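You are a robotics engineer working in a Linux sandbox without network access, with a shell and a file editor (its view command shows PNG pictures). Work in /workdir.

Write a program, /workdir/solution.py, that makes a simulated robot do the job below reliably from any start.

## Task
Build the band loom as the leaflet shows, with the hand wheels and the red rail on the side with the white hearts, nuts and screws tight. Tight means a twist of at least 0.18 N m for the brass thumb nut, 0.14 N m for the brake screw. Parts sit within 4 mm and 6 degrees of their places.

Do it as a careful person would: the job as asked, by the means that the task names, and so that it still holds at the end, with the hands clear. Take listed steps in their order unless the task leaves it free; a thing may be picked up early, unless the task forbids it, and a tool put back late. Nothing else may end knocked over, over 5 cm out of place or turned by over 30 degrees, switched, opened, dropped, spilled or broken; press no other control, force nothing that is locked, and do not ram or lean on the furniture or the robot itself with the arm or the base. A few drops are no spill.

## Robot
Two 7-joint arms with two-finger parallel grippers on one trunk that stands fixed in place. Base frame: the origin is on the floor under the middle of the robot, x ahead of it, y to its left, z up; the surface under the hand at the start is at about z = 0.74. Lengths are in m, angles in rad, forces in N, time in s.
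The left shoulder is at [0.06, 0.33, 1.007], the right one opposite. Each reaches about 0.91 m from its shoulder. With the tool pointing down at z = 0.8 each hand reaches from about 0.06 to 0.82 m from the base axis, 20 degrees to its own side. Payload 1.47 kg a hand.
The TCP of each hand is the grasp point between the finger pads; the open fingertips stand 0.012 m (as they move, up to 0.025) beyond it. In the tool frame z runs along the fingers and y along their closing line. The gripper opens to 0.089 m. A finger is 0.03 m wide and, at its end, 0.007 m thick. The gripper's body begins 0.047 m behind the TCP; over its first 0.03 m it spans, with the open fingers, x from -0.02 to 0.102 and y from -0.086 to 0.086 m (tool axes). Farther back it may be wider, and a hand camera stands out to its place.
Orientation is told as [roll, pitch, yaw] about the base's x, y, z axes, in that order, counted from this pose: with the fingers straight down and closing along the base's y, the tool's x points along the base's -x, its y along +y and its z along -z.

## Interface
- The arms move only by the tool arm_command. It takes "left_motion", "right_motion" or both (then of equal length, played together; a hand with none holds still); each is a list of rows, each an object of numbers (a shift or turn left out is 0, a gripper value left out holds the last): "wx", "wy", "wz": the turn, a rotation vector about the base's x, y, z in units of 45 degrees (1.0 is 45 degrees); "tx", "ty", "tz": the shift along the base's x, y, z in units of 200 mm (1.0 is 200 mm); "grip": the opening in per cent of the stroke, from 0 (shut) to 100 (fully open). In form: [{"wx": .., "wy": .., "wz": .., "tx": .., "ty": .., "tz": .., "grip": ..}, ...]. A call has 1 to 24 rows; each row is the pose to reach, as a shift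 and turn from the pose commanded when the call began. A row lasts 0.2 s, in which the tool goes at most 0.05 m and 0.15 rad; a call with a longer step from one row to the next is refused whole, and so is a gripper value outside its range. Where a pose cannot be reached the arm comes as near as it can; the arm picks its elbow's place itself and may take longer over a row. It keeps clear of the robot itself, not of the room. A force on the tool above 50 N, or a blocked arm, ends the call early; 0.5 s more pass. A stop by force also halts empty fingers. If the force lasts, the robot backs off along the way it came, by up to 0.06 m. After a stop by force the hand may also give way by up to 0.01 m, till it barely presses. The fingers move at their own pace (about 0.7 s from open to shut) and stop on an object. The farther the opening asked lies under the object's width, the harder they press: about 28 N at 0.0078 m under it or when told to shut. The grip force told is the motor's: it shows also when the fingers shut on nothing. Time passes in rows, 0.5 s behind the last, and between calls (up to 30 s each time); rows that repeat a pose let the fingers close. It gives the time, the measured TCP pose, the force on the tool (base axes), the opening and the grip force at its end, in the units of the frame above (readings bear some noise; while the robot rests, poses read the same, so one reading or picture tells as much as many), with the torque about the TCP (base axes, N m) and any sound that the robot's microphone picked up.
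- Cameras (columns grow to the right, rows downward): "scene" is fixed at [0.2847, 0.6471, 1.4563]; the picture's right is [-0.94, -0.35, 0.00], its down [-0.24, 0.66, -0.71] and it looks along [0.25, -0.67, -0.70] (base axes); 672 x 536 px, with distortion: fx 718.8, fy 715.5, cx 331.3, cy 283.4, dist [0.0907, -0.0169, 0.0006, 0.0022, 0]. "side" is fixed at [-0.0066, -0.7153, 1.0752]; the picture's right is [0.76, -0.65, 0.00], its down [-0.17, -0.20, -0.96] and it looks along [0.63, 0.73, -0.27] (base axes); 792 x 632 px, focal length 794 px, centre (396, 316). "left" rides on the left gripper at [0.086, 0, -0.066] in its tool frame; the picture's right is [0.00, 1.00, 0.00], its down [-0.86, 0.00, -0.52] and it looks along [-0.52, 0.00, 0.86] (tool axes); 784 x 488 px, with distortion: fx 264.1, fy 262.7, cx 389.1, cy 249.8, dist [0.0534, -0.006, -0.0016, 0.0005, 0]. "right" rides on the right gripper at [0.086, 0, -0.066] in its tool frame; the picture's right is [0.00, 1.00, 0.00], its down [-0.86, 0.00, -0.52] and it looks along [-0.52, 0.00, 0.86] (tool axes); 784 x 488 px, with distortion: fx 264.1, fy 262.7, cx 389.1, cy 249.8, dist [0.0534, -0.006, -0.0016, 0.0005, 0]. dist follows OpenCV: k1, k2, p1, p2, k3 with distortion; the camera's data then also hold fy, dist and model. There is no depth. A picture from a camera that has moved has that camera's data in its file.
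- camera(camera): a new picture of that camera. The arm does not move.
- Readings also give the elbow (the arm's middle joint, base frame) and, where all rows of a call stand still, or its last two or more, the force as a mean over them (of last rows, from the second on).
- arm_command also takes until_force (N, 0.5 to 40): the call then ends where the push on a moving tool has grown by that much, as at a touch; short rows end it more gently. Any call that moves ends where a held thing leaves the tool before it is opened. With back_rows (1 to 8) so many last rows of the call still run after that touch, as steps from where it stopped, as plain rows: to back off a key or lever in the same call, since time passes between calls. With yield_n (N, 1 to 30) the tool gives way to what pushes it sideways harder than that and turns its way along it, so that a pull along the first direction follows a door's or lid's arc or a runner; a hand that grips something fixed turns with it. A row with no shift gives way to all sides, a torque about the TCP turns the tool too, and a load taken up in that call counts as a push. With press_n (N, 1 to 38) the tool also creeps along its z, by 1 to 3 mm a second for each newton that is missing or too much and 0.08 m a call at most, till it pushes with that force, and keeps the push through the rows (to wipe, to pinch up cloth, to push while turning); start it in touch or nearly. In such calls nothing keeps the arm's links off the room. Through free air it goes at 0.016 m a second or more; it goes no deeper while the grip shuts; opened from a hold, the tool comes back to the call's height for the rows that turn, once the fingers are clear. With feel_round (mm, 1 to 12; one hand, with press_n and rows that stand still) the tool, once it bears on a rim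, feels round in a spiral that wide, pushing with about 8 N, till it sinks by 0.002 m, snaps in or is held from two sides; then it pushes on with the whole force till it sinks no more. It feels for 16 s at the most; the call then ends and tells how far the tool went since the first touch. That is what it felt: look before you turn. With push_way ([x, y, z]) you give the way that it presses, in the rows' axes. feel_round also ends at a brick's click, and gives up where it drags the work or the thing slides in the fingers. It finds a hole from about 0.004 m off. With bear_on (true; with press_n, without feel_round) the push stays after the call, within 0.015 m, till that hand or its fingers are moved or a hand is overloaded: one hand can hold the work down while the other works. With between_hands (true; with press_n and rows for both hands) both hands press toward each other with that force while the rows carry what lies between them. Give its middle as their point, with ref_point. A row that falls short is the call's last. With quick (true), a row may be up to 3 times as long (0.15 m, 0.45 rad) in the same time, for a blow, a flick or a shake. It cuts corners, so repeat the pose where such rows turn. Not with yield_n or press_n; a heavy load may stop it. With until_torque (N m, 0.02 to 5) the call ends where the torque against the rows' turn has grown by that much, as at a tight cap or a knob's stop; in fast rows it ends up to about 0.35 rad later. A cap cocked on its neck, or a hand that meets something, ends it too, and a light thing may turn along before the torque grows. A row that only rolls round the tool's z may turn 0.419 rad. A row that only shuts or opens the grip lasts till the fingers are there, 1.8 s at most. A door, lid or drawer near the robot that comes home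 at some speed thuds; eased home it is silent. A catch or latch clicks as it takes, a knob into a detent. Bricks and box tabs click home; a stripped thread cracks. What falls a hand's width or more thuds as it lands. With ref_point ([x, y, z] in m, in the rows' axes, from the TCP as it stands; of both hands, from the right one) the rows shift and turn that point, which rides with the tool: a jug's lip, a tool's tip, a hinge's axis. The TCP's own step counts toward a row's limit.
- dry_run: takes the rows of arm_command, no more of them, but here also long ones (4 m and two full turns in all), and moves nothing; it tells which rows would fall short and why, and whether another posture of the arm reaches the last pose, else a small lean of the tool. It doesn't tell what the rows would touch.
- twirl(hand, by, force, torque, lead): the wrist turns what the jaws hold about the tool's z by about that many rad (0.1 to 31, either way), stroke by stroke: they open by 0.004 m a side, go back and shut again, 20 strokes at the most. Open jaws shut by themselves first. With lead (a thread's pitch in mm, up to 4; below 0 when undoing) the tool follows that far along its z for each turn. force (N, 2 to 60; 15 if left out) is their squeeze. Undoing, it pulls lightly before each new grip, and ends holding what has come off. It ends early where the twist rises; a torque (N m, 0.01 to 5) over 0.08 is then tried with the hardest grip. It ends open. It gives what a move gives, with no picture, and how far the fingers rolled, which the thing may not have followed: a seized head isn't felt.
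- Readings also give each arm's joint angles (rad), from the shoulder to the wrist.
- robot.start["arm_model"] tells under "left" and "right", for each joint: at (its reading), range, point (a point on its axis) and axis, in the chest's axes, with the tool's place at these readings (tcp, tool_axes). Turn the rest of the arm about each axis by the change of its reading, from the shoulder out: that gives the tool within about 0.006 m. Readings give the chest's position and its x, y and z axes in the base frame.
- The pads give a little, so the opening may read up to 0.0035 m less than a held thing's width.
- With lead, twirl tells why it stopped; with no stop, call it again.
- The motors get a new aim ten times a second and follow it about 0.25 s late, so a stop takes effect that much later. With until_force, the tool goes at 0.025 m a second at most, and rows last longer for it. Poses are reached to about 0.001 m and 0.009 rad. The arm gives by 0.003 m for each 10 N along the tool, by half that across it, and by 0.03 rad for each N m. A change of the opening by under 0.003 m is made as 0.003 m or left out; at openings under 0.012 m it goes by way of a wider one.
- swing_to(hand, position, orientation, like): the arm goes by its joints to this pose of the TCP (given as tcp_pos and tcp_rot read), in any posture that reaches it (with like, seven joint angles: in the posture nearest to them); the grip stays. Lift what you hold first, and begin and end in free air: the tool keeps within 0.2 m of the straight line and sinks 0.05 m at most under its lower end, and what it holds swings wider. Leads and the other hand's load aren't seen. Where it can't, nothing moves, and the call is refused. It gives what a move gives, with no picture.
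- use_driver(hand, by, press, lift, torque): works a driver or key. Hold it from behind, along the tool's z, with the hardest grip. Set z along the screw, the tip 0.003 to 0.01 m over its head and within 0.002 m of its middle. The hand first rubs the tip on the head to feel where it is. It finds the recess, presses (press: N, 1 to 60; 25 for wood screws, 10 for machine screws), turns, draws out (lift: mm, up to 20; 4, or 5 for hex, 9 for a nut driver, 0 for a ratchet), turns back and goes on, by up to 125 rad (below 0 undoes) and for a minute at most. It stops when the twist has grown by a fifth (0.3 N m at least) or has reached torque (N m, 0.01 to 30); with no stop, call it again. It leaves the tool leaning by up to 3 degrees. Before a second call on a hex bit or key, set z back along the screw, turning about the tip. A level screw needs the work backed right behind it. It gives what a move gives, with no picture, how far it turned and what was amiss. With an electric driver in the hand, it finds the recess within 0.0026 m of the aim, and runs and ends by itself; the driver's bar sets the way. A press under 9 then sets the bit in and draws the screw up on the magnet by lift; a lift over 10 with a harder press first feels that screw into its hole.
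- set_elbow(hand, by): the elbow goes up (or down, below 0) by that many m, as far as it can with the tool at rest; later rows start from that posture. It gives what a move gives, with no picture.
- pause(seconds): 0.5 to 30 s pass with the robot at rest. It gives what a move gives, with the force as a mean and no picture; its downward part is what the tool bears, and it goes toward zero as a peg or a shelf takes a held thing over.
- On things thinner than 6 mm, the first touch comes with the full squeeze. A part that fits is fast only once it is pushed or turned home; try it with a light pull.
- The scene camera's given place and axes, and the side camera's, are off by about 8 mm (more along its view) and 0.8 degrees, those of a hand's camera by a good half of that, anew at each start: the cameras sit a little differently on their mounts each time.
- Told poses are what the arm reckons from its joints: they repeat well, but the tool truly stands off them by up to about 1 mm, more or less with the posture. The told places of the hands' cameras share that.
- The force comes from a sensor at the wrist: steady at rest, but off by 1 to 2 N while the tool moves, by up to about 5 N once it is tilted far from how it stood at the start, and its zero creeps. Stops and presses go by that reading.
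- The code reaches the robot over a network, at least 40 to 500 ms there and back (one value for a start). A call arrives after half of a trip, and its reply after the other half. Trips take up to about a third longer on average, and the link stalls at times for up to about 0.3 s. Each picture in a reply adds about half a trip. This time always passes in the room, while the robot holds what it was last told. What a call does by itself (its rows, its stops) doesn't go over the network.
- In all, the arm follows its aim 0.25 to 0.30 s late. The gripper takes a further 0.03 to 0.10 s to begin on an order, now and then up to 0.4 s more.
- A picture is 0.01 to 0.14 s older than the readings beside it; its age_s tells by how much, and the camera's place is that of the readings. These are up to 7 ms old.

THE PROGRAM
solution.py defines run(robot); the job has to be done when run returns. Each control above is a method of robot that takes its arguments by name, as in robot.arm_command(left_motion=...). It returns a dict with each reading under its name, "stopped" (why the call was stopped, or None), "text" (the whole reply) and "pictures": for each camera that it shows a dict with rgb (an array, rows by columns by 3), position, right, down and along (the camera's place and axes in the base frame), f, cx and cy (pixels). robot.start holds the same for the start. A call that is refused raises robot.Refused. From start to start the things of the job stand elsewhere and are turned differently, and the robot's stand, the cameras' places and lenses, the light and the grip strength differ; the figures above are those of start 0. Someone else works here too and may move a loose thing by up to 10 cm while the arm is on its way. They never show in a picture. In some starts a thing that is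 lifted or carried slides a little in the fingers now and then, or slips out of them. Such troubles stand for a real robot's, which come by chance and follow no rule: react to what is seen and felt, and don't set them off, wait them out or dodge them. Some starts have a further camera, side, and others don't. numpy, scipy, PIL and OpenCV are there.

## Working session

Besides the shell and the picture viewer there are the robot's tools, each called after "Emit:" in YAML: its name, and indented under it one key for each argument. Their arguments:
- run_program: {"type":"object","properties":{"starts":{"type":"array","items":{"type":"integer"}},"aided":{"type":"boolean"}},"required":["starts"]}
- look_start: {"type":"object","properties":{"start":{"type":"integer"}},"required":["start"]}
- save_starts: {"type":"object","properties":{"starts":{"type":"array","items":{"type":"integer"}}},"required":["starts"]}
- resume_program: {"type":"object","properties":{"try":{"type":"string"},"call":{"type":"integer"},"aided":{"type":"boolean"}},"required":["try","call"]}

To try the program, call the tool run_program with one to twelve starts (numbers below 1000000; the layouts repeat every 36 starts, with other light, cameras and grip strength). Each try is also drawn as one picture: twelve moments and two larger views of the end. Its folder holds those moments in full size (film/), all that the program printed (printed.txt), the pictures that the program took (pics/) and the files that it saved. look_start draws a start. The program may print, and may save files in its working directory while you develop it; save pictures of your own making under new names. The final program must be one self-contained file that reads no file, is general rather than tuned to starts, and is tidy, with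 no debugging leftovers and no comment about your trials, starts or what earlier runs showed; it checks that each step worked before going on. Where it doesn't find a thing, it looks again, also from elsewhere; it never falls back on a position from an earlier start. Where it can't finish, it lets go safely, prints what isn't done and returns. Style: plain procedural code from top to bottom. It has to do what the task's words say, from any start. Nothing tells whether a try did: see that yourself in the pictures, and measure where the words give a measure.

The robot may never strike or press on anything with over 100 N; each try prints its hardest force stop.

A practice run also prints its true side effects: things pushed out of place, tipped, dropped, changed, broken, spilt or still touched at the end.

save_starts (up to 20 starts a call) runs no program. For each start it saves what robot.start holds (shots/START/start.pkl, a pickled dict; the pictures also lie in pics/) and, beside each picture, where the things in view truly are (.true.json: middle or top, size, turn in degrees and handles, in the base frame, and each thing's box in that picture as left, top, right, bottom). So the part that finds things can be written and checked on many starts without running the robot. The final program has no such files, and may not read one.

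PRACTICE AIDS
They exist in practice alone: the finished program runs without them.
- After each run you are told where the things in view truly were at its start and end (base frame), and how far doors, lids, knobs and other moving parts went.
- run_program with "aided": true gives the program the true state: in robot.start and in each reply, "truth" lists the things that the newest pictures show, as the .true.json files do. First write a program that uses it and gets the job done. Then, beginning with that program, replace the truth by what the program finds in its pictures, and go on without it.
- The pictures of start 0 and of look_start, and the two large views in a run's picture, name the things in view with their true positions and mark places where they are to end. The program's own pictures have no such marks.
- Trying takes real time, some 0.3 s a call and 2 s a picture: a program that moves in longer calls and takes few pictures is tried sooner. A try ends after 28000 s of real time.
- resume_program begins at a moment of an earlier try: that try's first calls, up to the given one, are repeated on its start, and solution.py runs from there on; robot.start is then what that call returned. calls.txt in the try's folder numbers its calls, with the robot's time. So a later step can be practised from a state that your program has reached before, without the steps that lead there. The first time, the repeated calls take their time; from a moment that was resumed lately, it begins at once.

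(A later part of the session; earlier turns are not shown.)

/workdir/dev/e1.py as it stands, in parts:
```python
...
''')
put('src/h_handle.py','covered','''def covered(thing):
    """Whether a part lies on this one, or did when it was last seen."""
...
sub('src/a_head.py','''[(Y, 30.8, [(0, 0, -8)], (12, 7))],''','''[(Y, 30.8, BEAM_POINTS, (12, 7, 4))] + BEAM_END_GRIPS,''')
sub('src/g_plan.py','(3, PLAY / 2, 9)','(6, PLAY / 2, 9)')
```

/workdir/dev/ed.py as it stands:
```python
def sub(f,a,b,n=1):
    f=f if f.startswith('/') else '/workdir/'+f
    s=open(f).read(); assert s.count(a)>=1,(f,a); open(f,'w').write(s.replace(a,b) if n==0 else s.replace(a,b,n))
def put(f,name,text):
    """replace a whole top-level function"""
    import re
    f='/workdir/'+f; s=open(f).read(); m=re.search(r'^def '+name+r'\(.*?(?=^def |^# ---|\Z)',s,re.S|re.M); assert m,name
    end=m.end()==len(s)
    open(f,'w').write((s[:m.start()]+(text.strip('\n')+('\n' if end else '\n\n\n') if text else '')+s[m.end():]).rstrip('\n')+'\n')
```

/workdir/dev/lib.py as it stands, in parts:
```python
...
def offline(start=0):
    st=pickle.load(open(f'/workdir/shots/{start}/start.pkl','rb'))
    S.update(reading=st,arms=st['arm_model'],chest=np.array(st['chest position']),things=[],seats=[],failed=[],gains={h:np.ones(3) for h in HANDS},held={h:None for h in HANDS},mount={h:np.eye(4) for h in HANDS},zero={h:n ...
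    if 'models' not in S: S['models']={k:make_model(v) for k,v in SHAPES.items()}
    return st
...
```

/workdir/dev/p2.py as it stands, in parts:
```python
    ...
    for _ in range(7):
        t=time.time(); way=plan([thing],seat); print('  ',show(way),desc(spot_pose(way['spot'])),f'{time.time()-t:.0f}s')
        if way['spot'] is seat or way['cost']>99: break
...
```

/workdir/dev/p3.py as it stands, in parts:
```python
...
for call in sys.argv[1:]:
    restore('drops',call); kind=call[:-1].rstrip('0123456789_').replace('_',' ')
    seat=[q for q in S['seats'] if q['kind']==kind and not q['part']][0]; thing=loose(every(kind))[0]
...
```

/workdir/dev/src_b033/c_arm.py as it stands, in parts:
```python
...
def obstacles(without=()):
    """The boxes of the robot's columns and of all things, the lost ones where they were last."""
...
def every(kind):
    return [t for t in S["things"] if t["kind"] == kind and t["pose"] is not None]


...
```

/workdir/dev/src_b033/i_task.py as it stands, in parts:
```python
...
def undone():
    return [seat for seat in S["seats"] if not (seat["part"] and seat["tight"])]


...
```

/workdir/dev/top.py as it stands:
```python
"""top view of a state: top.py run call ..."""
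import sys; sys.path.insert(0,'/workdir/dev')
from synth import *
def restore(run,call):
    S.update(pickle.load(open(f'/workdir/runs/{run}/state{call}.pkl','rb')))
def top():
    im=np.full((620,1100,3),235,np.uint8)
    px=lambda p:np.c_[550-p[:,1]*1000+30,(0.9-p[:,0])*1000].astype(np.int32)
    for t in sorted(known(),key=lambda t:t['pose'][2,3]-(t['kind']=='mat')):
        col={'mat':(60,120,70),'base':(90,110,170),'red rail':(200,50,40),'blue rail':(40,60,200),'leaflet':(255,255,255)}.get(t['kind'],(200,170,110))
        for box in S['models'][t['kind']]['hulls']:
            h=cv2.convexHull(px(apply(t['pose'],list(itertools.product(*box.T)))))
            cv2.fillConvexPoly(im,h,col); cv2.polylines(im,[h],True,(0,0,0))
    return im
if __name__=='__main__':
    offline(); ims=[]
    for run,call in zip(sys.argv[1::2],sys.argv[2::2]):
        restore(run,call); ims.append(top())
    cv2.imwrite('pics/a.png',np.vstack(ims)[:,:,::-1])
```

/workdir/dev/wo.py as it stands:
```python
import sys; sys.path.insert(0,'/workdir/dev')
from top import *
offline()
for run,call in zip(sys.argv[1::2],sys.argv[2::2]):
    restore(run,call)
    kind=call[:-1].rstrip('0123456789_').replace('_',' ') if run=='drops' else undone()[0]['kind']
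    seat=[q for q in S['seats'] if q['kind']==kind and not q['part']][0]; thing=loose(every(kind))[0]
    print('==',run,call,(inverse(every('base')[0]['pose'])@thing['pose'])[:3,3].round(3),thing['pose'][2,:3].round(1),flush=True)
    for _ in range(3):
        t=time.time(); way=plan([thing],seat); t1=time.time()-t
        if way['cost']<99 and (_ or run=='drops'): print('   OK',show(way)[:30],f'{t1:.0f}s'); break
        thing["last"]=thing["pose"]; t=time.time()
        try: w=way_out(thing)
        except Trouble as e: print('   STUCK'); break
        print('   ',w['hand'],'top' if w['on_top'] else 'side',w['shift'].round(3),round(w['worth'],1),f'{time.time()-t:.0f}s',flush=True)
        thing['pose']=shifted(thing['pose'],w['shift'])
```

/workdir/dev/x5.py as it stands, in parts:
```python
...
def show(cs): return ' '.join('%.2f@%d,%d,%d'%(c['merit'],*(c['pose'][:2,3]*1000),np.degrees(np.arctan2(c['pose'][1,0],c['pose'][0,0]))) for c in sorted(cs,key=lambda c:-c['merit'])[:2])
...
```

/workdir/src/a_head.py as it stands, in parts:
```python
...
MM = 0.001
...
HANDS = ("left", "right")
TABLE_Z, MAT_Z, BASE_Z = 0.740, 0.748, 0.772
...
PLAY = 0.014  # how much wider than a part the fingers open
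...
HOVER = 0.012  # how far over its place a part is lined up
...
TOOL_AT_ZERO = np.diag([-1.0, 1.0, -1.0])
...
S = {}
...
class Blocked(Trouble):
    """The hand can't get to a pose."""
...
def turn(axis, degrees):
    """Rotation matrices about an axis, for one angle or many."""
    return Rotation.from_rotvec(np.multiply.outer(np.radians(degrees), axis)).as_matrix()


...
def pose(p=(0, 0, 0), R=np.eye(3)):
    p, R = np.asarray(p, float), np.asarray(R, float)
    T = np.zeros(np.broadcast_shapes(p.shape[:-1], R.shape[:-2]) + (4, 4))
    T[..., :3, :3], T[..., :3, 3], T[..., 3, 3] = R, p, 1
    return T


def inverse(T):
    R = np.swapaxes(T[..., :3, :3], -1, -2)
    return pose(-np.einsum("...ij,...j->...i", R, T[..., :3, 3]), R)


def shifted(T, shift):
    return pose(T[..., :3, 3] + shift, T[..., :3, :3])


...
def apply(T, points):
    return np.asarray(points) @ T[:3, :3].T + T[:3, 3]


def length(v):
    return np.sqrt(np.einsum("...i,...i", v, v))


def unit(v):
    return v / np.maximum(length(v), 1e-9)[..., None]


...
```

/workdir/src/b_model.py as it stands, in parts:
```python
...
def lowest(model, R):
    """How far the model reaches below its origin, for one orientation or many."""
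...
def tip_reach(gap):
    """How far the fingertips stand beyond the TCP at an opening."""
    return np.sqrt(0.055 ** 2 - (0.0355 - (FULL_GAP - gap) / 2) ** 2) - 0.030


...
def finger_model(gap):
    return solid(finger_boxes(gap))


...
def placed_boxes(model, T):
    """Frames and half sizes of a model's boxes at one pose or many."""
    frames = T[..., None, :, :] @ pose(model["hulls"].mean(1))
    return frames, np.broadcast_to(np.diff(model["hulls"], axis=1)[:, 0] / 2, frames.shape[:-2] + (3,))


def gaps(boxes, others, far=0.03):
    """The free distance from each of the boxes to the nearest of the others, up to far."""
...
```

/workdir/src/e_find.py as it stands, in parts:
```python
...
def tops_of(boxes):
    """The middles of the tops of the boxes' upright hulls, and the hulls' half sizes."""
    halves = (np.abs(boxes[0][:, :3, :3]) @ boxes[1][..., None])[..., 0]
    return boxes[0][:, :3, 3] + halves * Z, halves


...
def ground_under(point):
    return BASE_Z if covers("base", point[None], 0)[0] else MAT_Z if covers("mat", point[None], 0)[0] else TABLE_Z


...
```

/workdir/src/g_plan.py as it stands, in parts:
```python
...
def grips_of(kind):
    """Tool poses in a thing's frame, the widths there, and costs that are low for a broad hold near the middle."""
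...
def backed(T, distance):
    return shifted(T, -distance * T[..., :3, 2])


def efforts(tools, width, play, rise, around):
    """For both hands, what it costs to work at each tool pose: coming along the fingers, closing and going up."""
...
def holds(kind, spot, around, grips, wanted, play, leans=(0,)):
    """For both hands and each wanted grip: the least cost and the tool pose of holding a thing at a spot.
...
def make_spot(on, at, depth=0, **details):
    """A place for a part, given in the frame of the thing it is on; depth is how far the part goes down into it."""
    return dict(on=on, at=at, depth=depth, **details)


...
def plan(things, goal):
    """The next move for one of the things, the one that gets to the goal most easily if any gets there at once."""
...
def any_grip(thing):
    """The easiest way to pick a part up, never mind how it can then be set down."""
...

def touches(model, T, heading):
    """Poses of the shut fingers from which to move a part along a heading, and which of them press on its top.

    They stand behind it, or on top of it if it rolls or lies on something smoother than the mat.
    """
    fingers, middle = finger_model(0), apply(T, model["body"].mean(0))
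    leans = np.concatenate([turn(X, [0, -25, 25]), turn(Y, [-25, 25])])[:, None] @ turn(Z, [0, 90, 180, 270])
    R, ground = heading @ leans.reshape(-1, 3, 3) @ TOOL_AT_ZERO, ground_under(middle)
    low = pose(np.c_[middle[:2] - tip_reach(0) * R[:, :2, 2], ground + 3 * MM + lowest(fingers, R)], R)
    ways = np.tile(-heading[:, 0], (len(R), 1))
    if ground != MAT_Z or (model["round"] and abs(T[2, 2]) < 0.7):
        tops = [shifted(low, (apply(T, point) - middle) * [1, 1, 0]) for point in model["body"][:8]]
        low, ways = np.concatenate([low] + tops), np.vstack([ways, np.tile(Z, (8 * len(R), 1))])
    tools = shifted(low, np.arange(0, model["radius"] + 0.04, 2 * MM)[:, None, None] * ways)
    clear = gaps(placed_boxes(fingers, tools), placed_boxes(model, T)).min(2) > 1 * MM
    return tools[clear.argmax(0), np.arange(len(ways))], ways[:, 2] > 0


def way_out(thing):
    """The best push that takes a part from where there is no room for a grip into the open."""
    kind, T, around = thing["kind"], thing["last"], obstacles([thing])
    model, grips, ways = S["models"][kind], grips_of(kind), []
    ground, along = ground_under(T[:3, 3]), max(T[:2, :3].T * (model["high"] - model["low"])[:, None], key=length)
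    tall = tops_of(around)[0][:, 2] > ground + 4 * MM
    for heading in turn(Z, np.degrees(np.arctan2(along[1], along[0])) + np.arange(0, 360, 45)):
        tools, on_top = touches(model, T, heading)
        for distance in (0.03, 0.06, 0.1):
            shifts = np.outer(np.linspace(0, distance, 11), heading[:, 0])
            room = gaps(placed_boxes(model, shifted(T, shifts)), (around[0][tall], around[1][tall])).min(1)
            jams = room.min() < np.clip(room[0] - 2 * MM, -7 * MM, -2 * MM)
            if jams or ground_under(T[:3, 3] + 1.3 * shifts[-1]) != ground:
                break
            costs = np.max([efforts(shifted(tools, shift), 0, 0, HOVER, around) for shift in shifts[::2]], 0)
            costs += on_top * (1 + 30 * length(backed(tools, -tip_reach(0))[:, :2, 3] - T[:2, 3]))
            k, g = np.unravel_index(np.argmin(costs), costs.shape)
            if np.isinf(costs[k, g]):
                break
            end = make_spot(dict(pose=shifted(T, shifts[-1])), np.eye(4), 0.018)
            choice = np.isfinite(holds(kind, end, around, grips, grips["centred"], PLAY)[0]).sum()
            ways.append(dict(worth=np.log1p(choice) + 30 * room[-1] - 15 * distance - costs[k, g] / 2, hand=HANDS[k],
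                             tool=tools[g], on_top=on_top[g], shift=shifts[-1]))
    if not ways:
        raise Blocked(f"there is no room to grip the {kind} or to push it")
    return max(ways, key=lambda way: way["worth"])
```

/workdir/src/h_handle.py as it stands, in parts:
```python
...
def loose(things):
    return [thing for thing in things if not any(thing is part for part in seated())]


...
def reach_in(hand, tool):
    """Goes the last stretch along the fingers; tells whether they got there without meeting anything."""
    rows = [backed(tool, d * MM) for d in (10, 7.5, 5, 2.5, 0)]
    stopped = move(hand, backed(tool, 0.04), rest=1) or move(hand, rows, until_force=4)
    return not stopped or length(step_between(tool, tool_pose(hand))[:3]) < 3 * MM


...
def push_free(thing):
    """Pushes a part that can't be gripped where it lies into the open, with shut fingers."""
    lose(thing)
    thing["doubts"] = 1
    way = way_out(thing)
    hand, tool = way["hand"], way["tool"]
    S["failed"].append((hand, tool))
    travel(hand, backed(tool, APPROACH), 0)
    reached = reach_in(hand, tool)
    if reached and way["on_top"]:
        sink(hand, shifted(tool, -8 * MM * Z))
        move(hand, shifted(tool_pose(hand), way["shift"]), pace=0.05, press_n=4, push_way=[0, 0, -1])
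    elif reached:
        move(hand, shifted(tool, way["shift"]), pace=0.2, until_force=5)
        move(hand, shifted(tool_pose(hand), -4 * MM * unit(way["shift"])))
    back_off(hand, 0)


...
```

View /workdir/pics/a.png

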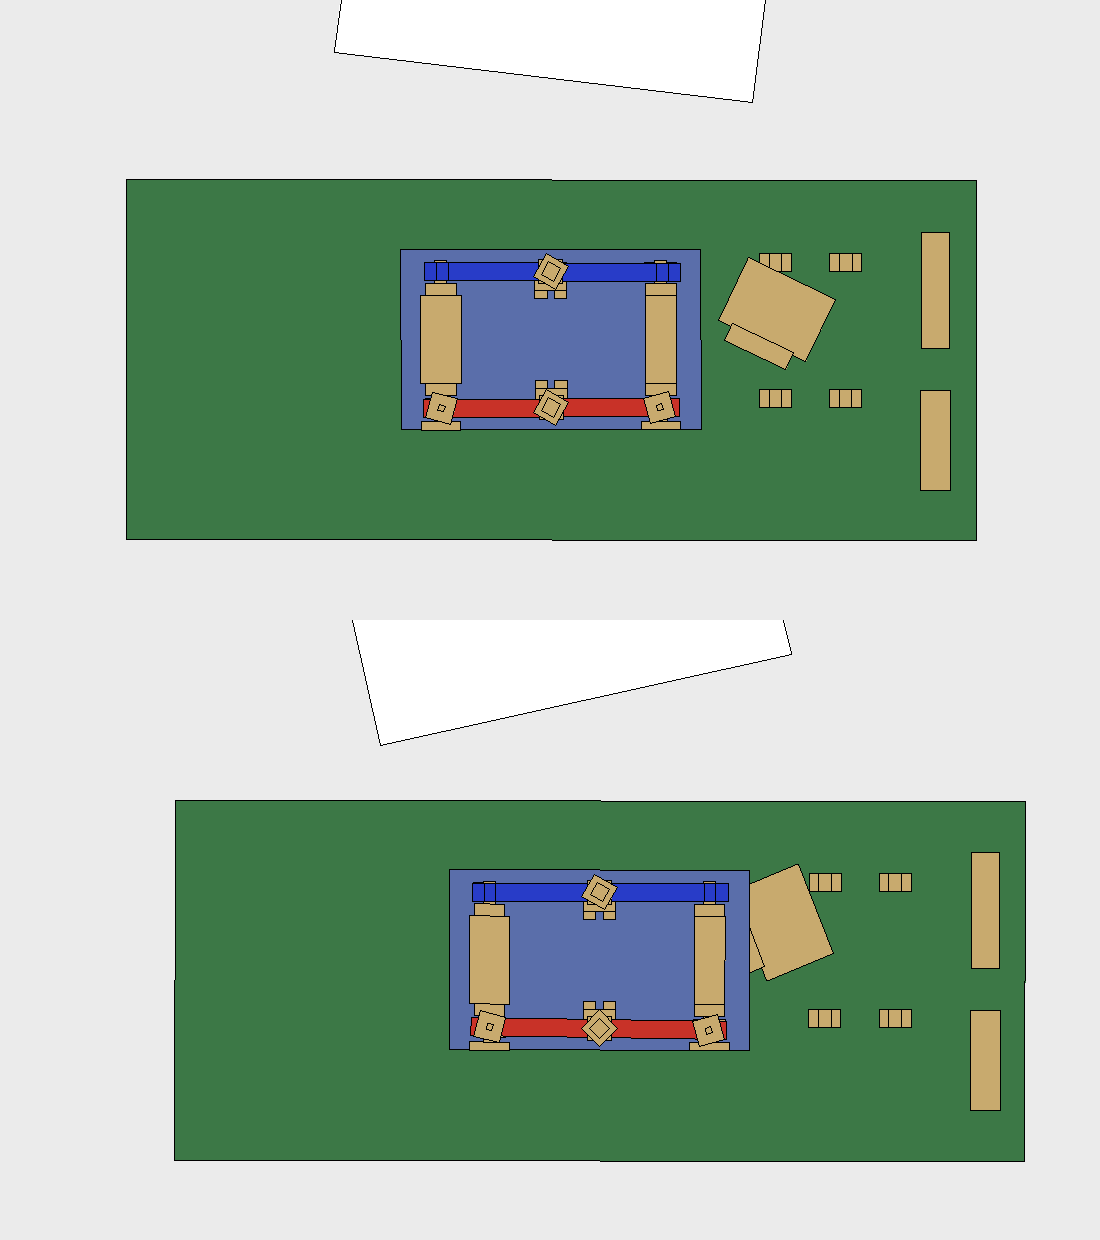

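```bash
cd /workdir/dev; export OMP_NUM_THREADS=1; python3 wo.py 033_start4012 891 033_start4018 825 033_start4024 654; for r in 4018 4024; do grep -n "TROUBLE\|DROP\|FELL\|found again\|FAILED" ../runs/033_start$r/log.txt | tail -22 | cut -c1-200; echo; done
```

```text
== 033_start4012 891 [ 0.041 -0.304  0.   ] [ 0.9  0.4 -0. ]
    right side [-0.021 -0.021  0.   ] -0.5 1s
    right side [0.   0.03 0.  ] 1.3 1s
    right side [-0.   -0.03  0.  ] 1.5 1s
== 033_start4018 825 [ 0.023 -0.223  0.   ] [ 0.9 -0.  -0.4]
   STUCK
== 033_start4024 654 [ 0.035 -0.176 -0.003] [0.9 0.1 0.3]
   STUCK
1088:[3035 1822] TROUBLE there is no room to grip the heddle or to push it
1095:[3049 1837] found again heddle [584.3, -194.7, 772.1] yaw 175.4 tilt 108.7 0.59 True loose
1097:[3050 1837] TROUBLE there is no room to grip the heddle or to push it
1104:[3065 1852] found again heddle [584.7, -194.6, 771.1] yaw 177.6 tilt 106.7 0.56 True loose
1106:[3066 1852] TROUBLE there is no room to grip the heddle or to push it
1113:[3081 1868] found again heddle [584.3, -194.5, 772.1] yaw 175.4 tilt 108.7 0.55 True loose
1115:[3081 1868] TROUBLE there is no room to grip the heddle or to push it
1122:[3100 1883] found again heddle [584.1, -194.5, 772.0] yaw 176.2 tilt 108.5 0.55 True loose
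1124:[3100 1883] TROUBLE there is no room to grip the heddle or to push it
1131:[3117 1901] found again heddle [584.4, -194.6, 772.0] yaw 175.4 tilt 108.6 0.55 True loose
1133:[3118 1901] TROUBLE there is no room to grip the heddle or to push it
1140:[3135 1915] found again heddle [584.2, -194.5, 772.0] yaw 176.1 tilt 108.5 0.63 True loose
1142:[3135 1915] TROUBLE there is no room to grip the heddle or to push it
1149:[3154 1932] found again heddle [583.5, -194.4, 773.7] yaw 174.0 tilt 111.9 0.56 True loose
1156:[3174 1947] TROUBLE no way to grip the heddle was found
1163:[3188 1958] found again heddle [583.6, -193.6, 772.1] yaw 154.0 tilt 114.3 0.69 True loose
1165:[3188 1958] TROUBLE there is no room to grip the heddle or to push it
1172:[3206 1974] found again heddle [584.2, -193.7, 773.6] yaw 147.8 tilt 112.6 0.45 True loose
1174:[3207 1974] TROUBLE there is no room to grip the heddle or to push it
1181:[3224 1990] found again heddle [583.7, -193.7, 772.5] yaw 154.0 tilt 114.2 0.69 True loose
1183:[3225 1990] TROUBLE there is no room to grip the heddle or to push it
1184:[3225 1990] FAILED heddle there is no room to grip the heddle or to push it

860:[2481 1314] TROUBLE there is no room to grip the heddle or to push it
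867:[2495 1327] found again heddle [594.9, -195.6, 768.7] yaw -79.2 tilt 70.6 0.62 True loose
869:[2495 1327] TROUBLE there is no room to grip the heddle or to push it
876:[2509 1339] found again heddle [594.9, -195.8, 768.5] yaw -79.7 tilt 70.6 0.6 True loose
878:[2509 1339] TROUBLE there is no room to grip the heddle or to push it
885:[2522 1351] found again heddle [594.9, -195.5, 768.9] yaw -79.0 tilt 70.5 0.63 True loose
887:[2522 1351] TROUBLE there is no room to grip the heddle or to push it
894:[2540 1363] found again heddle [594.8, -195.7, 768.7] yaw -79.6 tilt 70.6 0.64 True loose
896:[2541 1363] TROUBLE there is no room to grip the heddle or to push it
903:[2563 1380] found again heddle [594.8, -195.7, 768.5] yaw -79.3 tilt 70.6 0.64 True loose
905:[2563 1380] TROUBLE there is no room to grip the heddle or to push it
912:[2582 1394] found again heddle [594.8, -195.7, 768.5] yaw -79.6 tilt 70.6 0.57 True loose
914:[2582 1394] TROUBLE there is no room to grip the heddle or to push it
921:[2597 1409] found again heddle [594.9, -195.6, 768.7] yaw -79.1 tilt 70.5 0.62 True loose
923:[2598 1409] TROUBLE there is no room to grip the heddle or to push it
930:[2619 1422] found again heddle [594.8, -195.5, 768.7] yaw -79.9 tilt 70.7 0.69 True loose
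932:[2619 1422] TROUBLE there is no room to grip the heddle or to push it
940:[2636 1441] found again heddle [594.7, -195.7, 768.7] yaw -79.2 tilt 70.5 0.68 True loose
942:[2636 1441] TROUBLE there is no room to grip the heddle or to push it
949:[2655 1453] found again heddle [594.8, -195.7, 768.6] yaw -80.0 tilt 70.6 0.6 True loose
951:[2657 1453] TROUBLE there is no room to grip the heddle or to push it
952:[2657 1453] FAILED heddle there is no room to grip the heddle or to push it
```

```bash
cd /workdir/dev; grep -n "DROP heddle" -A75 ../runs/033_start4012/log.txt | grep -v "picture\|round\|n=[0-9][0-9] " | cut -c1-190 | head -60; grep -n "F=\[[-0-9., ]*[0-9][0-9]\.[0-9]" ../runs/033_start4012/log.txt | cut -c1-220 | tail -8
```

```text
1036:[2906 1621] DROP heddle 3 16
1037-[2910 1624] #732 arm_c r n=4  p=[667.8, -396.0, 912.9] r=[0, 0, 180] F=[0.3, 0.0, -0.4] gap=25.9 q357=[-0.4, 0.2, -0.2] 
1038-[2911 1625] #733 arm_c r n=1  p=[667.7, -396.0, 912.7] r=[0, 0, 180] F=[0.4, -0.1, -0.4] gap=0.0 q357=[-0.4, 0.2, -0.2] 
1039-[2912 1625] FELL [([0.653, -0.379, 0.775], 90, -180.0)] base [608.3, -70.0, 772.0] yaw -0.4 tilt 0.0
1040-[2912 1625] TROUBLE the heddle slipped out of the fingers
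1041-[2913 1626] #735 arm_c r n=3  p=[652.0, -396.0, 965.0] r=[0, -3, -180] F=[0.5, 0.0, -0.3] gap=89.0 q357=[-0.4, 0.2, -0.2] 
1046-[2924 1638] #740 arm_c r n=7  p=[667.0, -367.3, 963.0] r=[0, -18, -90] F=[0.2, 0.0, -0.4] gap=89.0 q357=[-0.3, -0.2, -1.5] 
1048-[2929 1638] found again heddle [652.8, -378.4, 775.5] yaw 179.3 tilt 90.2 0.64 False loose
1049-[2929 1638] === checkpoint 741 heddle 280MB cpu 312
1050-[2929 1638] TROUBLE no way to grip the heddle was found
1051-[2933 1643] #742 arm_c r n=4  p=[652.7, -392.7, 946.8] r=[0, -4, -90] F=[0.5, 0.1, -0.2] gap=89.0 q357=[-0.2, 0.0, -1.7] 
1057-[2946 1651] found again heddle [652.8, -378.4, 775.2] yaw 178.8 tilt 90.6 0.53 True loose
1058-[2946 1651] === checkpoint 747 heddle 280MB cpu 318
1060-[2956 1662] #749 arm_c r n=2  p=[746.6, -402.0, 813.8] r=[0, -25, 90] F=[-0.1, 0.0, -0.4] gap=0.0 q357=[-0.3, 0.7, 1.1] 
1061-[2958 1664] #750 arm_c r n=5 {'until_force': 4} p=[746.8, -385.8, 779.9] r=[0, -25, 90] F=[0.4, 0.0, -0.3] gap=0.0 q357=[-0.3, 0.7, 1.1] 
1062-[2962 1666] #751 arm_c r n=4 {'until_force': 5} p=[715.6, -385.9, 779.0] r=[0, -25, 90] F=[0.3, 0.1, -0.3] gap=0.0 q357=[-0.3, 0.7, 1.0] 
1063-[2963 1667] #752 arm_c r n=1  p=[719.6, -385.3, 778.9] r=[0, -25, 90] F=[0.3, 0.1, -0.4] gap=0.0 q357=[-0.3, 0.7, 1.0] 
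1064-[2964 1668] #753 arm_c r n=1  p=[719.6, -385.4, 778.9] r=[0, -25, 90] F=[0.3, 0.0, -0.4] gap=0.0 q357=[-0.3, 0.7, 1.0] 
1065-[2966 1670] #754 arm_c r n=4  p=[719.2, -408.9, 828.7] r=[0, -25, 90] F=[0.3, 0.1, -0.4] gap=0.0 q357=[-0.3, 0.7, 1.1] 
1066-[2966 1670] TROUBLE no way to grip the heddle was found
1067-[2968 1672] #755 arm_c r n=6  p=[678.8, -355.7, 943.4] r=[9, -2, 91] F=[0.5, -0.3, -0.3] gap=89.0 q357=[-0.5, 0.3, 1.4] 
1074-[2983 1685] found again heddle [650.3, -377.6, 774.2] yaw -179.4 tilt 90.2 0.67 True loose
1075-[2983 1685] === checkpoint 761 heddle 280MB cpu 321
1078-[2995 1698] #764 arm_c r n=2  p=[634.4, -356.1, 811.5] r=[25, 0, -134] F=[0.5, 0.0, 0.0] gap=0.0 q357=[-0.3, -0.5, -0.3] 
1079-[2998 1700] #765 arm_c r n=5 {'until_force': 4} p=[636.2, -357.6, 805.1] r=[25, 0, -134] F=[0.4, -0.1, -0.2] gap=0.0 q357=[-0.3, -0.5, -0.3] stopped in row 1 (right hand): touch
1080-[2999 1701] #766 arm_c r n=1  p=[636.5, -357.7, 805.5] r=[25, 0, -134] F=[0.6, 0.0, -0.3] gap=0.0 q357=[-0.3, -0.5, -0.3] 
1081-[3000 1702] #767 arm_c r n=4  p=[619.8, -341.5, 855.2] r=[25, 0, -134] F=[0.5, 0.1, -0.5] gap=0.0 q357=[-0.3, -0.5, -0.3] 
1082-[3000 1702] TROUBLE no way to grip the heddle was found
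1083-[3001 1704] #768 arm_c r n=5  p=[617.3, -366.1, 942.8] r=[9, -2, -149] F=[0.6, -0.2, -0.3] gap=89.0 q357=[-0.3, -0.1, -0.5] 
1089-[3014 1712] found again heddle [649.8, -376.6, 772.8] yaw -179.8 tilt 90.6 0.65 True loose
1090-[3014 1712] === checkpoint 773 heddle 280MB cpu 326
1093-[3026 1726] #776 arm_c r n=2  p=[634.5, -354.8, 811.7] r=[25, 0, -133] F=[0.6, 0.1, -0.1] gap=0.0 q357=[-0.3, -0.5, -0.3] 
1094-[3029 1727] #777 arm_c r n=5 {'until_force': 4} p=[637.8, -359.1, 801.5] r=[25, 0, -133] F=[-5.7, 1.6, 8.8] gap=0.3 q357=[-0.3, -0.5, -0.3] stopped in row 1 (right hand): the force on t
1095-[3029 1727]      ['stops so far: 1, the hardest at 50 N']
1096-[3033 1728] #778 arm_c r n=1  p=[637.8, -359.0, 801.4] r=[25, 0, -133] F=[-0.6, 0.3, 0.5] gap=0.0 q357=[-0.3, -0.5, -0.3] 
1097-[3033 1728]      ['stops so far: 1, the hardest at 50 N']
1098-[3036 1730] #779 arm_c r n=4  p=[620.9, -342.8, 850.8] r=[25, 0, -133] F=[0.5, 0.1, -0.2] gap=0.0 q357=[-0.3, -0.5, -0.3] 
1099-[3036 1730]      ['stops so far: 1, the hardest at 50 N']
1100-[3036 1730] TROUBLE no way to grip the heddle was found
1101-[3038 1732] #780 arm_c r n=5  p=[617.0, -364.5, 941.4] r=[9, -1, -149] F=[0.3, 0.0, -0.2] gap=88.3 q357=[-0.2, -0.1, -0.5] 
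1102-[3038 1732]      ['stops so far: 1, the hardest at 50 N']
1105-[3042 1736]      ['stops so far: 1, the hardest at 50 N']
1108-[3046 1740]      ['stops so far: 1, the hardest at 50 N']
1110-[3054 1740] found again heddle [648.1, -375.8, 772.5] yaw 178.5 tilt 90.7 0.58 True loose
1111-[3054 1740] === checkpoint 785 heddle 280MB cpu 332
```

```bash
cd /workdir/dev; export OMP_NUM_THREADS=1; cat > /tmp/e3.py <<'E'
import sys; sys.path.insert(0,'/workdir/dev')
from ed import *
put('src/g_plan.py','touches','''
def touches(model, T, heading):
    """Poses of the shut fingers from which to move a part along a heading, their costs, and which are on its top.

    They stand behind it, or on top of it if it rolls or lies on something smoother than the mat.
    """
    fingers, middle = finger_model(0), apply(T, model["body"].mean(0))
    leans = np.concatenate([turn(X, [0, -25, 25]), turn(Y, [25, -25, -45, -62])])[:, None] @ turn(Z, [0, 90, 180, 270])
    R, ground = heading @ leans.reshape(-1, 3, 3) @ TOOL_AT_ZERO, ground_under(middle)
    aims = np.vstack([[*middle[:2], ground], apply(T, model["body"][:10])])
    aims[:, 2] = np.maximum(aims[:, 2] - 6 * MM, ground + 3 * MM)
    tools = pose(aims[:, None] - tip_reach(0) * R[:, :, 2] * [1, 1, 0] + np.outer(lowest(fingers, R), Z), R)
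    aside = np.abs((aims - middle) @ heading[:, 1]) / model["radius"]
    options = [(-heading[:, 0], 4 * aside + 20 * (aims[:, 2] - ground))]
    if ground != MAT_Z or (model["round"] and abs(T[2, 2]) < 0.7):
        options.append((Z, 1 + 30 * length((aims - middle)[:, :2])))
    found = []
    for way, costs in options:
        steps = shifted(tools, np.arange(0, model["radius"] + 0.03, 2 * MM)[:, None, None, None] * way)
        room = gaps(placed_boxes(fingers, steps), placed_boxes(model, T))
        touching = (room[1:].min(3) > 1 * MM) & (room[:-1, ..., :4].min(3) <= 1 * MM)
        found += [(steps[k + 1, i, j], costs[i], way is Z) for k, i, j in np.argwhere(touching)]
    return map(np.array, zip(*found))
''')
put('src/g_plan.py','way_out','''
def way_out(thing):
    """The best push that takes a part from where there is no room for a grip into the open.

    A short push may also go against something, along which the part then has to slide.
    """
    kind, T, around = thing["kind"], thing["last"], obstacles([thing])
    model, grips, ways = S["models"][kind], grips_of(kind), []
    ground, along = ground_under(T[:3, 3]), max(T[:2, :3].T * (model["high"] - model["low"])[:, None], key=length)
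    tall = tops_of(around)[0][:, 2] > ground + 4 * MM
    for heading in turn(Z, np.degrees(np.arctan2(along[1], along[0])) + np.arange(0, 360, 22.5)):
        tools, own, on_top = touches(model, T, heading)
        shifts, costs = np.outer(np.arange(11), 0.01 * heading[:, 0]), np.zeros((2, len(tools)))
        room = gaps(placed_boxes(model, shifted(T, shifts)), (around[0][tall], around[1][tall])).min(1)
        jams = np.maximum.accumulate(np.clip(room[0] - 2 * MM, -7 * MM, -2 * MM) - room).clip(0)
        for n, shift in enumerate(shifts):
            free = np.isfinite(costs).any(0)
            if not free.any() or (n > 2 and jams[n]) or ground_under(T[:3, 3] + 1.3 * shift) != ground:
                break
            costs[:, free] = np.maximum(costs[:, free], efforts(shifted(tools[free], shift), 0, 0, HOVER, around))
            k, g = np.unravel_index(np.argmin(costs + own), costs.shape)
            if n in (2, 4, 7, 10) and np.isfinite(costs[k, g]):
                end = make_spot(dict(pose=shifted(T, shift)), np.eye(4), 0.018)
                choice = np.isfinite(holds(kind, end, around, grips, grips["centred"], PLAY)[0]).sum()
                worth = np.log1p(choice) + 30 * room[n] - 150 * jams[n] - 0.15 * n - (costs[k, g] + own[g]) / 2
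                ways.append(dict(worth=worth, hand=HANDS[k], tool=tools[g], on_top=on_top[g], shift=shift))
    if not ways:
        raise Blocked(f"there is no room to grip the {kind} or to push it")
    return max(ways, key=lambda way: way["worth"])
''')
sub('src/h_handle.py','''    rows = [backed(tool, d * MM) for d in (10, 7.5, 5, 2.5, 0)]
''','''    rows = [backed(tool, d * MM) for d in np.arange(37.5, -1, -2.5)]
''')
E
python3 /tmp/e3.py; (python3 wo.py 033_start4012 891 033_start4018 825 033_start4024 654 > /tmp/o1.txt 2>&1 &  python3 wo.py drops heddle1_11 drops heddle1_17 drops heddle1_25 drops heddle1_26 drops heddle1_27 > /tmp/o2.txt 2>&1; wait); cat /tmp/o1.txt /tmp/o2.txt
```

```text
== 033_start4012 891 [ 0.041 -0.304  0.   ] [ 0.9  0.4 -0. ]
    right side [-0.   -0.02  0.  ] 2.5 5s
    right side [0.019 0.008 0.   ] 1.4 6s
    right side [ 0.014 -0.014  0.   ] 2.3 5s
== 033_start4018 825 [ 0.023 -0.223  0.   ] [ 0.9 -0.  -0.4]
    right side [-0.006 -0.1    0.   ] 1.6 5s
    right side [-0.013  0.015  0.   ] 3.0 7s
    right side [-0.001 -0.02   0.   ] 3.0 7s
== 033_start4024 654 [ 0.035 -0.176 -0.003] [0.9 0.1 0.3]
    right side [-0.037 -0.014  0.   ] -0.1 4s
    right side [-0.019 -0.007  0.   ] 0.6 4s
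    right side [-0.019 -0.007  0.   ] 2.4 5s
== drops heddle1_11 [ 0.02  -0.29  -0.018] [1. 0. 0.]
    right side [-0.005 -0.019  0.   ] 2.5 5s
    right side [-0.016  0.012  0.   ] 2.0 4s
   OK 5.0 right final grip [-18.0, 0 0s
== drops heddle1_17 [ 0.004 -0.149  0.006] [1. 0. 0.]
    right side [-0.006  0.019  0.   ] 3.1 6s
    right side [0.002 0.02  0.   ] 3.1 6s
    right side [-0.013  0.015  0.   ] 0.8 5s
== drops heddle1_25 [ 0.01  -0.243 -0.018] [1. 0. 0.]
    right side [-0.003  0.02   0.   ] 3.0 5s
   OK 7.7 right stop grip [-15.0, 53 1s
== drops heddle1_26 [ 0.02  -0.061  0.006] [1. 0. 0.]
    left top [-0.02  -0.003  0.   ] -1.1 5s
    left top [-0.003  0.02   0.   ] -1.2 5s
    left top [ 0.003 -0.02   0.   ] -0.9 5s
== drops heddle1_27 [ 0.004 -0.122  0.006] [1. 0. 0.]
    left top [-0.005 -0.019  0.   ] 1.8 6s
   OK 7.5 left stop grip [-15.0, 53. 1s
```

```bash
cd /workdir/dev; export OMP_NUM_THREADS=1; cat > wo.py <<'E'
import sys; sys.path.insert(0,'/workdir/dev')
from top import *
offline()
for run,call in zip(sys.argv[1::2],sys.argv[2::2]):
    restore(run,call)
    kind=call[:-1].rstrip('0123456789_').replace('_',' ') if run=='drops' else undone()[0]['kind']
    seat=[q for q in S['seats'] if q['kind']==kind and not q['part']][0]; thing=loose(every(kind))[0]
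    out=['==',call,(inverse(every('base')[0]['pose'])@thing['pose'])[:3,3].round(3),thing['pose'][2,:3].round(1)]
    for _ in range(4):
        way=plan([thing],seat)
        if way['cost']<99: out+=['OK',show(way)[:16]]; break
        if any_grip(thing)['cost']<99: out+=['LIFT']; break
        thing["last"]=thing["pose"]; t=time.time()
        try: w=way_out(thing)
        except Trouble as e: out+=['STUCK']; break
        out+=['|',w['hand'][0],'top' if w['on_top'] else 'side %d'%np.degrees(np.arccos(-w['tool'][2,2])),(w['shift'][:2]*1000).round(),round(w['worth'],1),f'{time.time()-t:.0f}s']
        thing['pose']=shifted(thing['pose'],w['shift'])
    print(*out,flush=True)
E
L=($(ls ../runs/drops | sed 's/state//; s/.pkl//' | grep -v 3022)); A=""; B=""; for i in ${!L[@]}; do if (( i%2 )); then A="$A drops ${L[$i]}"; else B="$B drops ${L[$i]}"; fi; done
(python3 wo.py 033_start4012 891 033_start4018 825 $A > /tmp/o1.txt 2>&1 &  python3 wo.py 033_start4024 654 $B > /tmp/o2.txt 2>&1; wait); cat /tmp/o1.txt /tmp/o2.txt | sort
```

```text
== 654 [ 0.035 -0.176 -0.003] [0.9 0.1 0.3] | r side 25 [-37. -14.] -0.1 5s LIFT
== 825 [ 0.023 -0.223  0.   ] [ 0.9 -0.  -0.4] | r side 24 [  -6. -100.] 1.6 5s LIFT
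== 891 [ 0.041 -0.304  0.   ] [ 0.9  0.4 -0. ] LIFT
== blue_rail1_10 [ 0.198 -0.313 -0.023] [ 0.  0. -1.] | r side 24 [ 1. 20.] 0.4 8s | r side 24 [ 1. 20.] 0.3 7s | r side 24 [  7. -19.] 0.1 7s | r side 24 [ 1. 20.] 0.0 7s
== blue_rail1_13 [ 0.038 -0.037  0.009] [0. 1. 0.] | r side 25 [-20.  -3.] 3.4 8s OK 9.0 right stop g
== blue_rail1_17 [0.043 0.054 0.009] [0. 1. 0.] | l top [-32. -24.] 1.6 8s OK 9.5 right stop g
== blue_rail1_20 [ 0.104  0.048 -0.015] [ 0.  0. -1.] | r side 24 [ 1. 20.] 2.1 5s OK 15.3 left stop g
== blue_rail1_25 [ 0.172  0.002 -0.023] [ 0.  0. -1.] | r side 24 [-8. 18.] 0.4 9s | r top [ 7. 19.] -0.1 9s | l side 24 [ -7. -19.] 0.5 10s | r top [ 7. 19.] -0.1 9s
== blue_rail1_33 [ 0.07  -0.074  0.009] [0. 1. 0.] | r side 0 [-19.  -5.] -0.2 9s | l side 0 [-16. -12.] -0.2 8s | r side 0 [-16. -12.] -0.2 8s | l side 0 [-16. -12.] -0.2 8s
== blue_rail1_38 [ 0.104 -0.011 -0.015] [0. 0. 1.] | l side 0 [  -3. -100.] 1.8 4s OK 2.2 right final 
== blue_rail1_9 [ 0.078 -0.268 -0.015] [0. 1. 0.] | r side 24 [-19.  -5.] 0.7 4s OK 13.2 left stop g
== grooved_post1_16 [ 0.206  0.311 -0.016] [1. 0. 0.] OK 7.4 left stop gr
== grooved_post1_3 [ 0.029  0.177 -0.008] [1. 0. 0.] OK 6.3 left stop gr
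== heddle1_11 [ 0.02  -0.29  -0.018] [1. 0. 0.] LIFT
== heddle1_17 [ 0.004 -0.149  0.006] [1. 0. 0.] LIFT
== heddle1_25 [ 0.01  -0.243 -0.018] [1. 0. 0.] | r side 0 [-3. 20.] 3.0 5s OK 7.7 right stop g
== heddle1_26 [ 0.02  -0.061  0.006] [1. 0. 0.] | l top [-20.  -3.] -1.1 5s | l top [-3. 20.] -1.2 5s | l top [  3. -20.] -0.9 5s | l top [-3. 20.] -1.2 5s
== heddle1_27 [ 0.004 -0.122  0.006] [1. 0. 0.] | l top [ -5. -19.] 1.8 6s OK 7.5 left stop gr
== notched_post1_29 [ 0.169  0.081 -0.023] [0. 1. 0.] | l top [24. 32.] 1.9 9s OK 6.4 left stop gr
== nut1_19 [-0.05   0.135  0.013] [1. 0. 0.] | r top [17. 10.] 1.0 4s OK 5.0 left final g
== nut1_22 [-0.019  0.057  0.007] [0. 0. 1.] | r top [ 15. -37.] 2.5 6s OK 2.2 right final 
== nut1_25 [-0.1    0.126 -0.011] [1. 0. 0.] | r top [-40.  -5.] 2.3 4s OK 4.9 right stop g
== nut1_29 [-0.025  0.039  0.013] [1. 0. 0.] | l top [ 39. -10.] 1.3 8s OK 5.3 right stop g
== nut1_34 [-0.195  0.18  -0.017] [ 0.  0. -1.] OK 8.6 right stop g
== nut1_35 [-0.04   0.049  0.007] [ 0.  0. -1.] | l top [ 27. -65.] 0.6 5s OK 11.3 left stop g
== red_rail1_0 [-0.062 -0.034  0.009] [0. 1. 0.] | l side 0 [-20.   1.] -0.2 7s | r side 24 [ -1. -20.] 0.5 8s OK 12.7 left stop g
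== red_rail1_13 [-0.042  0.037  0.009] [0. 1. 0.] | r top [ 50. -49.] 0.3 7s OK 10.6 right stop 
== red_rail1_2 [-0.056  0.076  0.009] [0. 1. 0.] | r side 0 [19. -7.] -0.3 7s | r side 25 [ 66. -24.] 0.9 7s OK 10.2 right stop 
== red_rail1_23 [-0.104 -0.044 -0.015] [0. 1. 0.] | l side 0 [-1. 20.] -0.6 4s | r side 25 [  1. -20.] -0.5 4s | l side 0 [-1. 20.] -0.6 4s | r side 25 [  1. -20.] -0.5 4s
== red_rail1_3 [-0.073 -0.07   0.009] [0. 1. 0.] | l top [-10.  17.] 0.6 9s OK 11.2 right stop 
== red_rail1_36 [-0.115  0.019 -0.015] [ 0.  0. -1.] | l side 24 [ 1. 40.] 2.7 6s OK 16.3 right stop 
== red_rail1_4 [-0.104  0.024 -0.015] [ 0.  0. -1.] | l side 24 [ -3. 100.] 1.8 5s OK 16.2 right stop 
== screw1_16 [ 0.034 -0.077  0.01 ] [0.9 0.  0.4] STUCK
== screw1_20 [ 0.06  -0.074  0.013] [1. 0. 0.] STUCK
== screw1_23 [ 0.001 -0.077  0.01 ] [0.9 0.  0.4] | r top [20. -1.] -1.4 3s | r top [-20.   1.] -1.4 3s | r top [20. -1.] -1.4 3s | r top [-20.   1.] -1.4 3s
== screw1_33 [-0.009 -0.084  0.01 ] [0.9 0.  0.4] | l top [ 6. 40.] 0.9 5s OK 4.3 left final g
== washer1_0 [-0.052  0.08   0.012] [1. 0. 0.] STUCK
== washer1_1 [-0.069  0.068  0.012] [1. 0. 0.] | r side 62 [20.  1.] -1.7 2s | l top [  1. -20.] -0.9 2s | l top [20.  1.] -0.9 3s | l top [19. -7.] 2.0 7s
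== washer1_14 [-0.013  0.16  -0.012] [1. 0. 0.] | l top [-1. 40.] 4.3 11s OK 4.6 left final g
== washer1_15 [ 0.021  0.157 -0.012] [1. 0. 0.] | l top [-10.  39.] 4.0 10s OK 4.3 left final g
== washer1_18 [0.049 0.057 0.012] [1. 0. 0.] | r top [-19.  -6.] -0.5 3s | r top [-30. -26.] 1.6 7s OK 6.6 right stop g
== washer1_19 [-0.016  0.162 -0.012] [1. 0. 0.] | l top [ 3. 40.] 4.1 11s OK 4.6 left final g
== washer1_29 [-0.021  0.091  0.004] [0. 0. 1.] STUCK
== washer1_38 [0.046 0.1   0.004] [0. 0. 1.] STUCK
```

```bash
cd /workdir/dev; export OMP_NUM_THREADS=1; cat > /tmp/e4.py <<'E'
import sys; sys.path.insert(0,'/workdir/dev')
from ed import *
sub('src/g_plan.py','''                worth = np.log1p(choice) + 30 * room[n] - 150 * jams[n] - 0.15 * n - (costs[k, g] + own[g]) / 2
''','''                worth = np.log1p(choice) + 2 - 0.15 * n if choice else 0.1 * n + onward @ heading[:, 0]
                worth += 30 * room[n] - 150 * jams[n] - (costs[k, g] + own[g]) / 2
''')
sub('src/g_plan.py','''    tall = tops_of(around)[0][:, 2] > ground + 4 * MM
''','''    tall, onward = tops_of(around)[0][:, 2] > ground + 4 * MM, unit(thing.get("pushed", np.zeros(3)))
''')
sub('src/g_plan.py','''    A short push may also go against something, along which the part then has to slide.
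''','''    Where no push gets it that far, a long one that goes on from the last one is best.  A short push may also
    go against something, along which the part then has to slide.
''')
sub('src/h_handle.py','''    hand, tool = way["hand"], way["tool"]
''','''    hand, tool, thing["pushed"] = way["hand"], way["tool"], way["shift"]
''')
sub('dev/wo.py',"        thing['pose']=shifted","        thing['pushed']=w['shift']; thing['pose']=shifted")
E
python3 /tmp/e4.py; A=""; for c in blue_rail1_10 blue_rail1_25 blue_rail1_33 heddle1_26; do A="$A drops $c"; done; B=""; for c in red_rail1_0 red_rail1_2 red_rail1_23 screw1_23 washer1_1 washer1_18; do B="$B drops $c"; done
(python3 wo.py $A > /tmp/o1.txt 2>&1 &  python3 wo.py $B > /tmp/o2.txt 2>&1; wait); cat /tmp/o1.txt /tmp/o2.txt | sort
```

```text
== blue_rail1_10 [ 0.198 -0.313 -0.023] [ 0.  0. -1.] | r side 24 [  3. 100.] 1.2 7s | r side 24 [  3. 100.] 2.4 7s | r side 45 [15. 14.] 0.5 5s | r side 45 [15. 14.] -0.2 5s
== blue_rail1_25 [ 0.172  0.002 -0.023] [ 0.  0. -1.] | r side 24 [ -3. 100.] 1.3 9s | l top [35. 94.] 1.6 9s OK 19.0 left stop g
== blue_rail1_33 [ 0.07  -0.074  0.009] [0. 1. 0.] | l side 0 [-57. -41.] 0.7 8s | l side 0 [-32. -24.] 1.3 8s | l side 0 [-19.  -5.] 0.7 8s | l side 24 [-20.   3.] 0.9 7s
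== heddle1_26 [ 0.02  -0.061  0.006] [1. 0. 0.] | l side 0 [ 10. -17.] 0.5 4s | l top [  3. -20.] 0.5 4s OK 5.4 right final 
== red_rail1_0 [-0.062 -0.034  0.009] [0. 1. 0.] | l side 0 [-20.   1.] 0.3 7s | r side 24 [ -1. -20.] 2.5 7s OK 12.7 left stop g
== red_rail1_2 [-0.056  0.076  0.009] [0. 1. 0.] | l side 0 [ 66. -24.] 0.7 8s OK 10.7 right stop 
== red_rail1_23 [-0.104 -0.044 -0.015] [0. 1. 0.] | r side 25 [   3. -100.] 0.5 4s | l side 0 [-70.  -2.] 5.8 5s OK 9.3 right stop g
== screw1_23 [ 0.001 -0.077  0.01 ] [0.9 0.  0.4] | r top [20. -1.] -0.9 3s | r side 0 [ -1. -20.] -1.1 3s STUCK
== washer1_1 [-0.069  0.068  0.012] [1. 0. 0.] | r side 62 [20.  1.] -1.2 2s | l top [20.  1.] 0.2 3s | r top [ 29. -27.] 3.5 6s OK 6.5 right stop g
== washer1_18 [0.049 0.057 0.012] [1. 0. 0.] | r top [-38. -13.] 0.2 3s OK 6.6 right stop g
```

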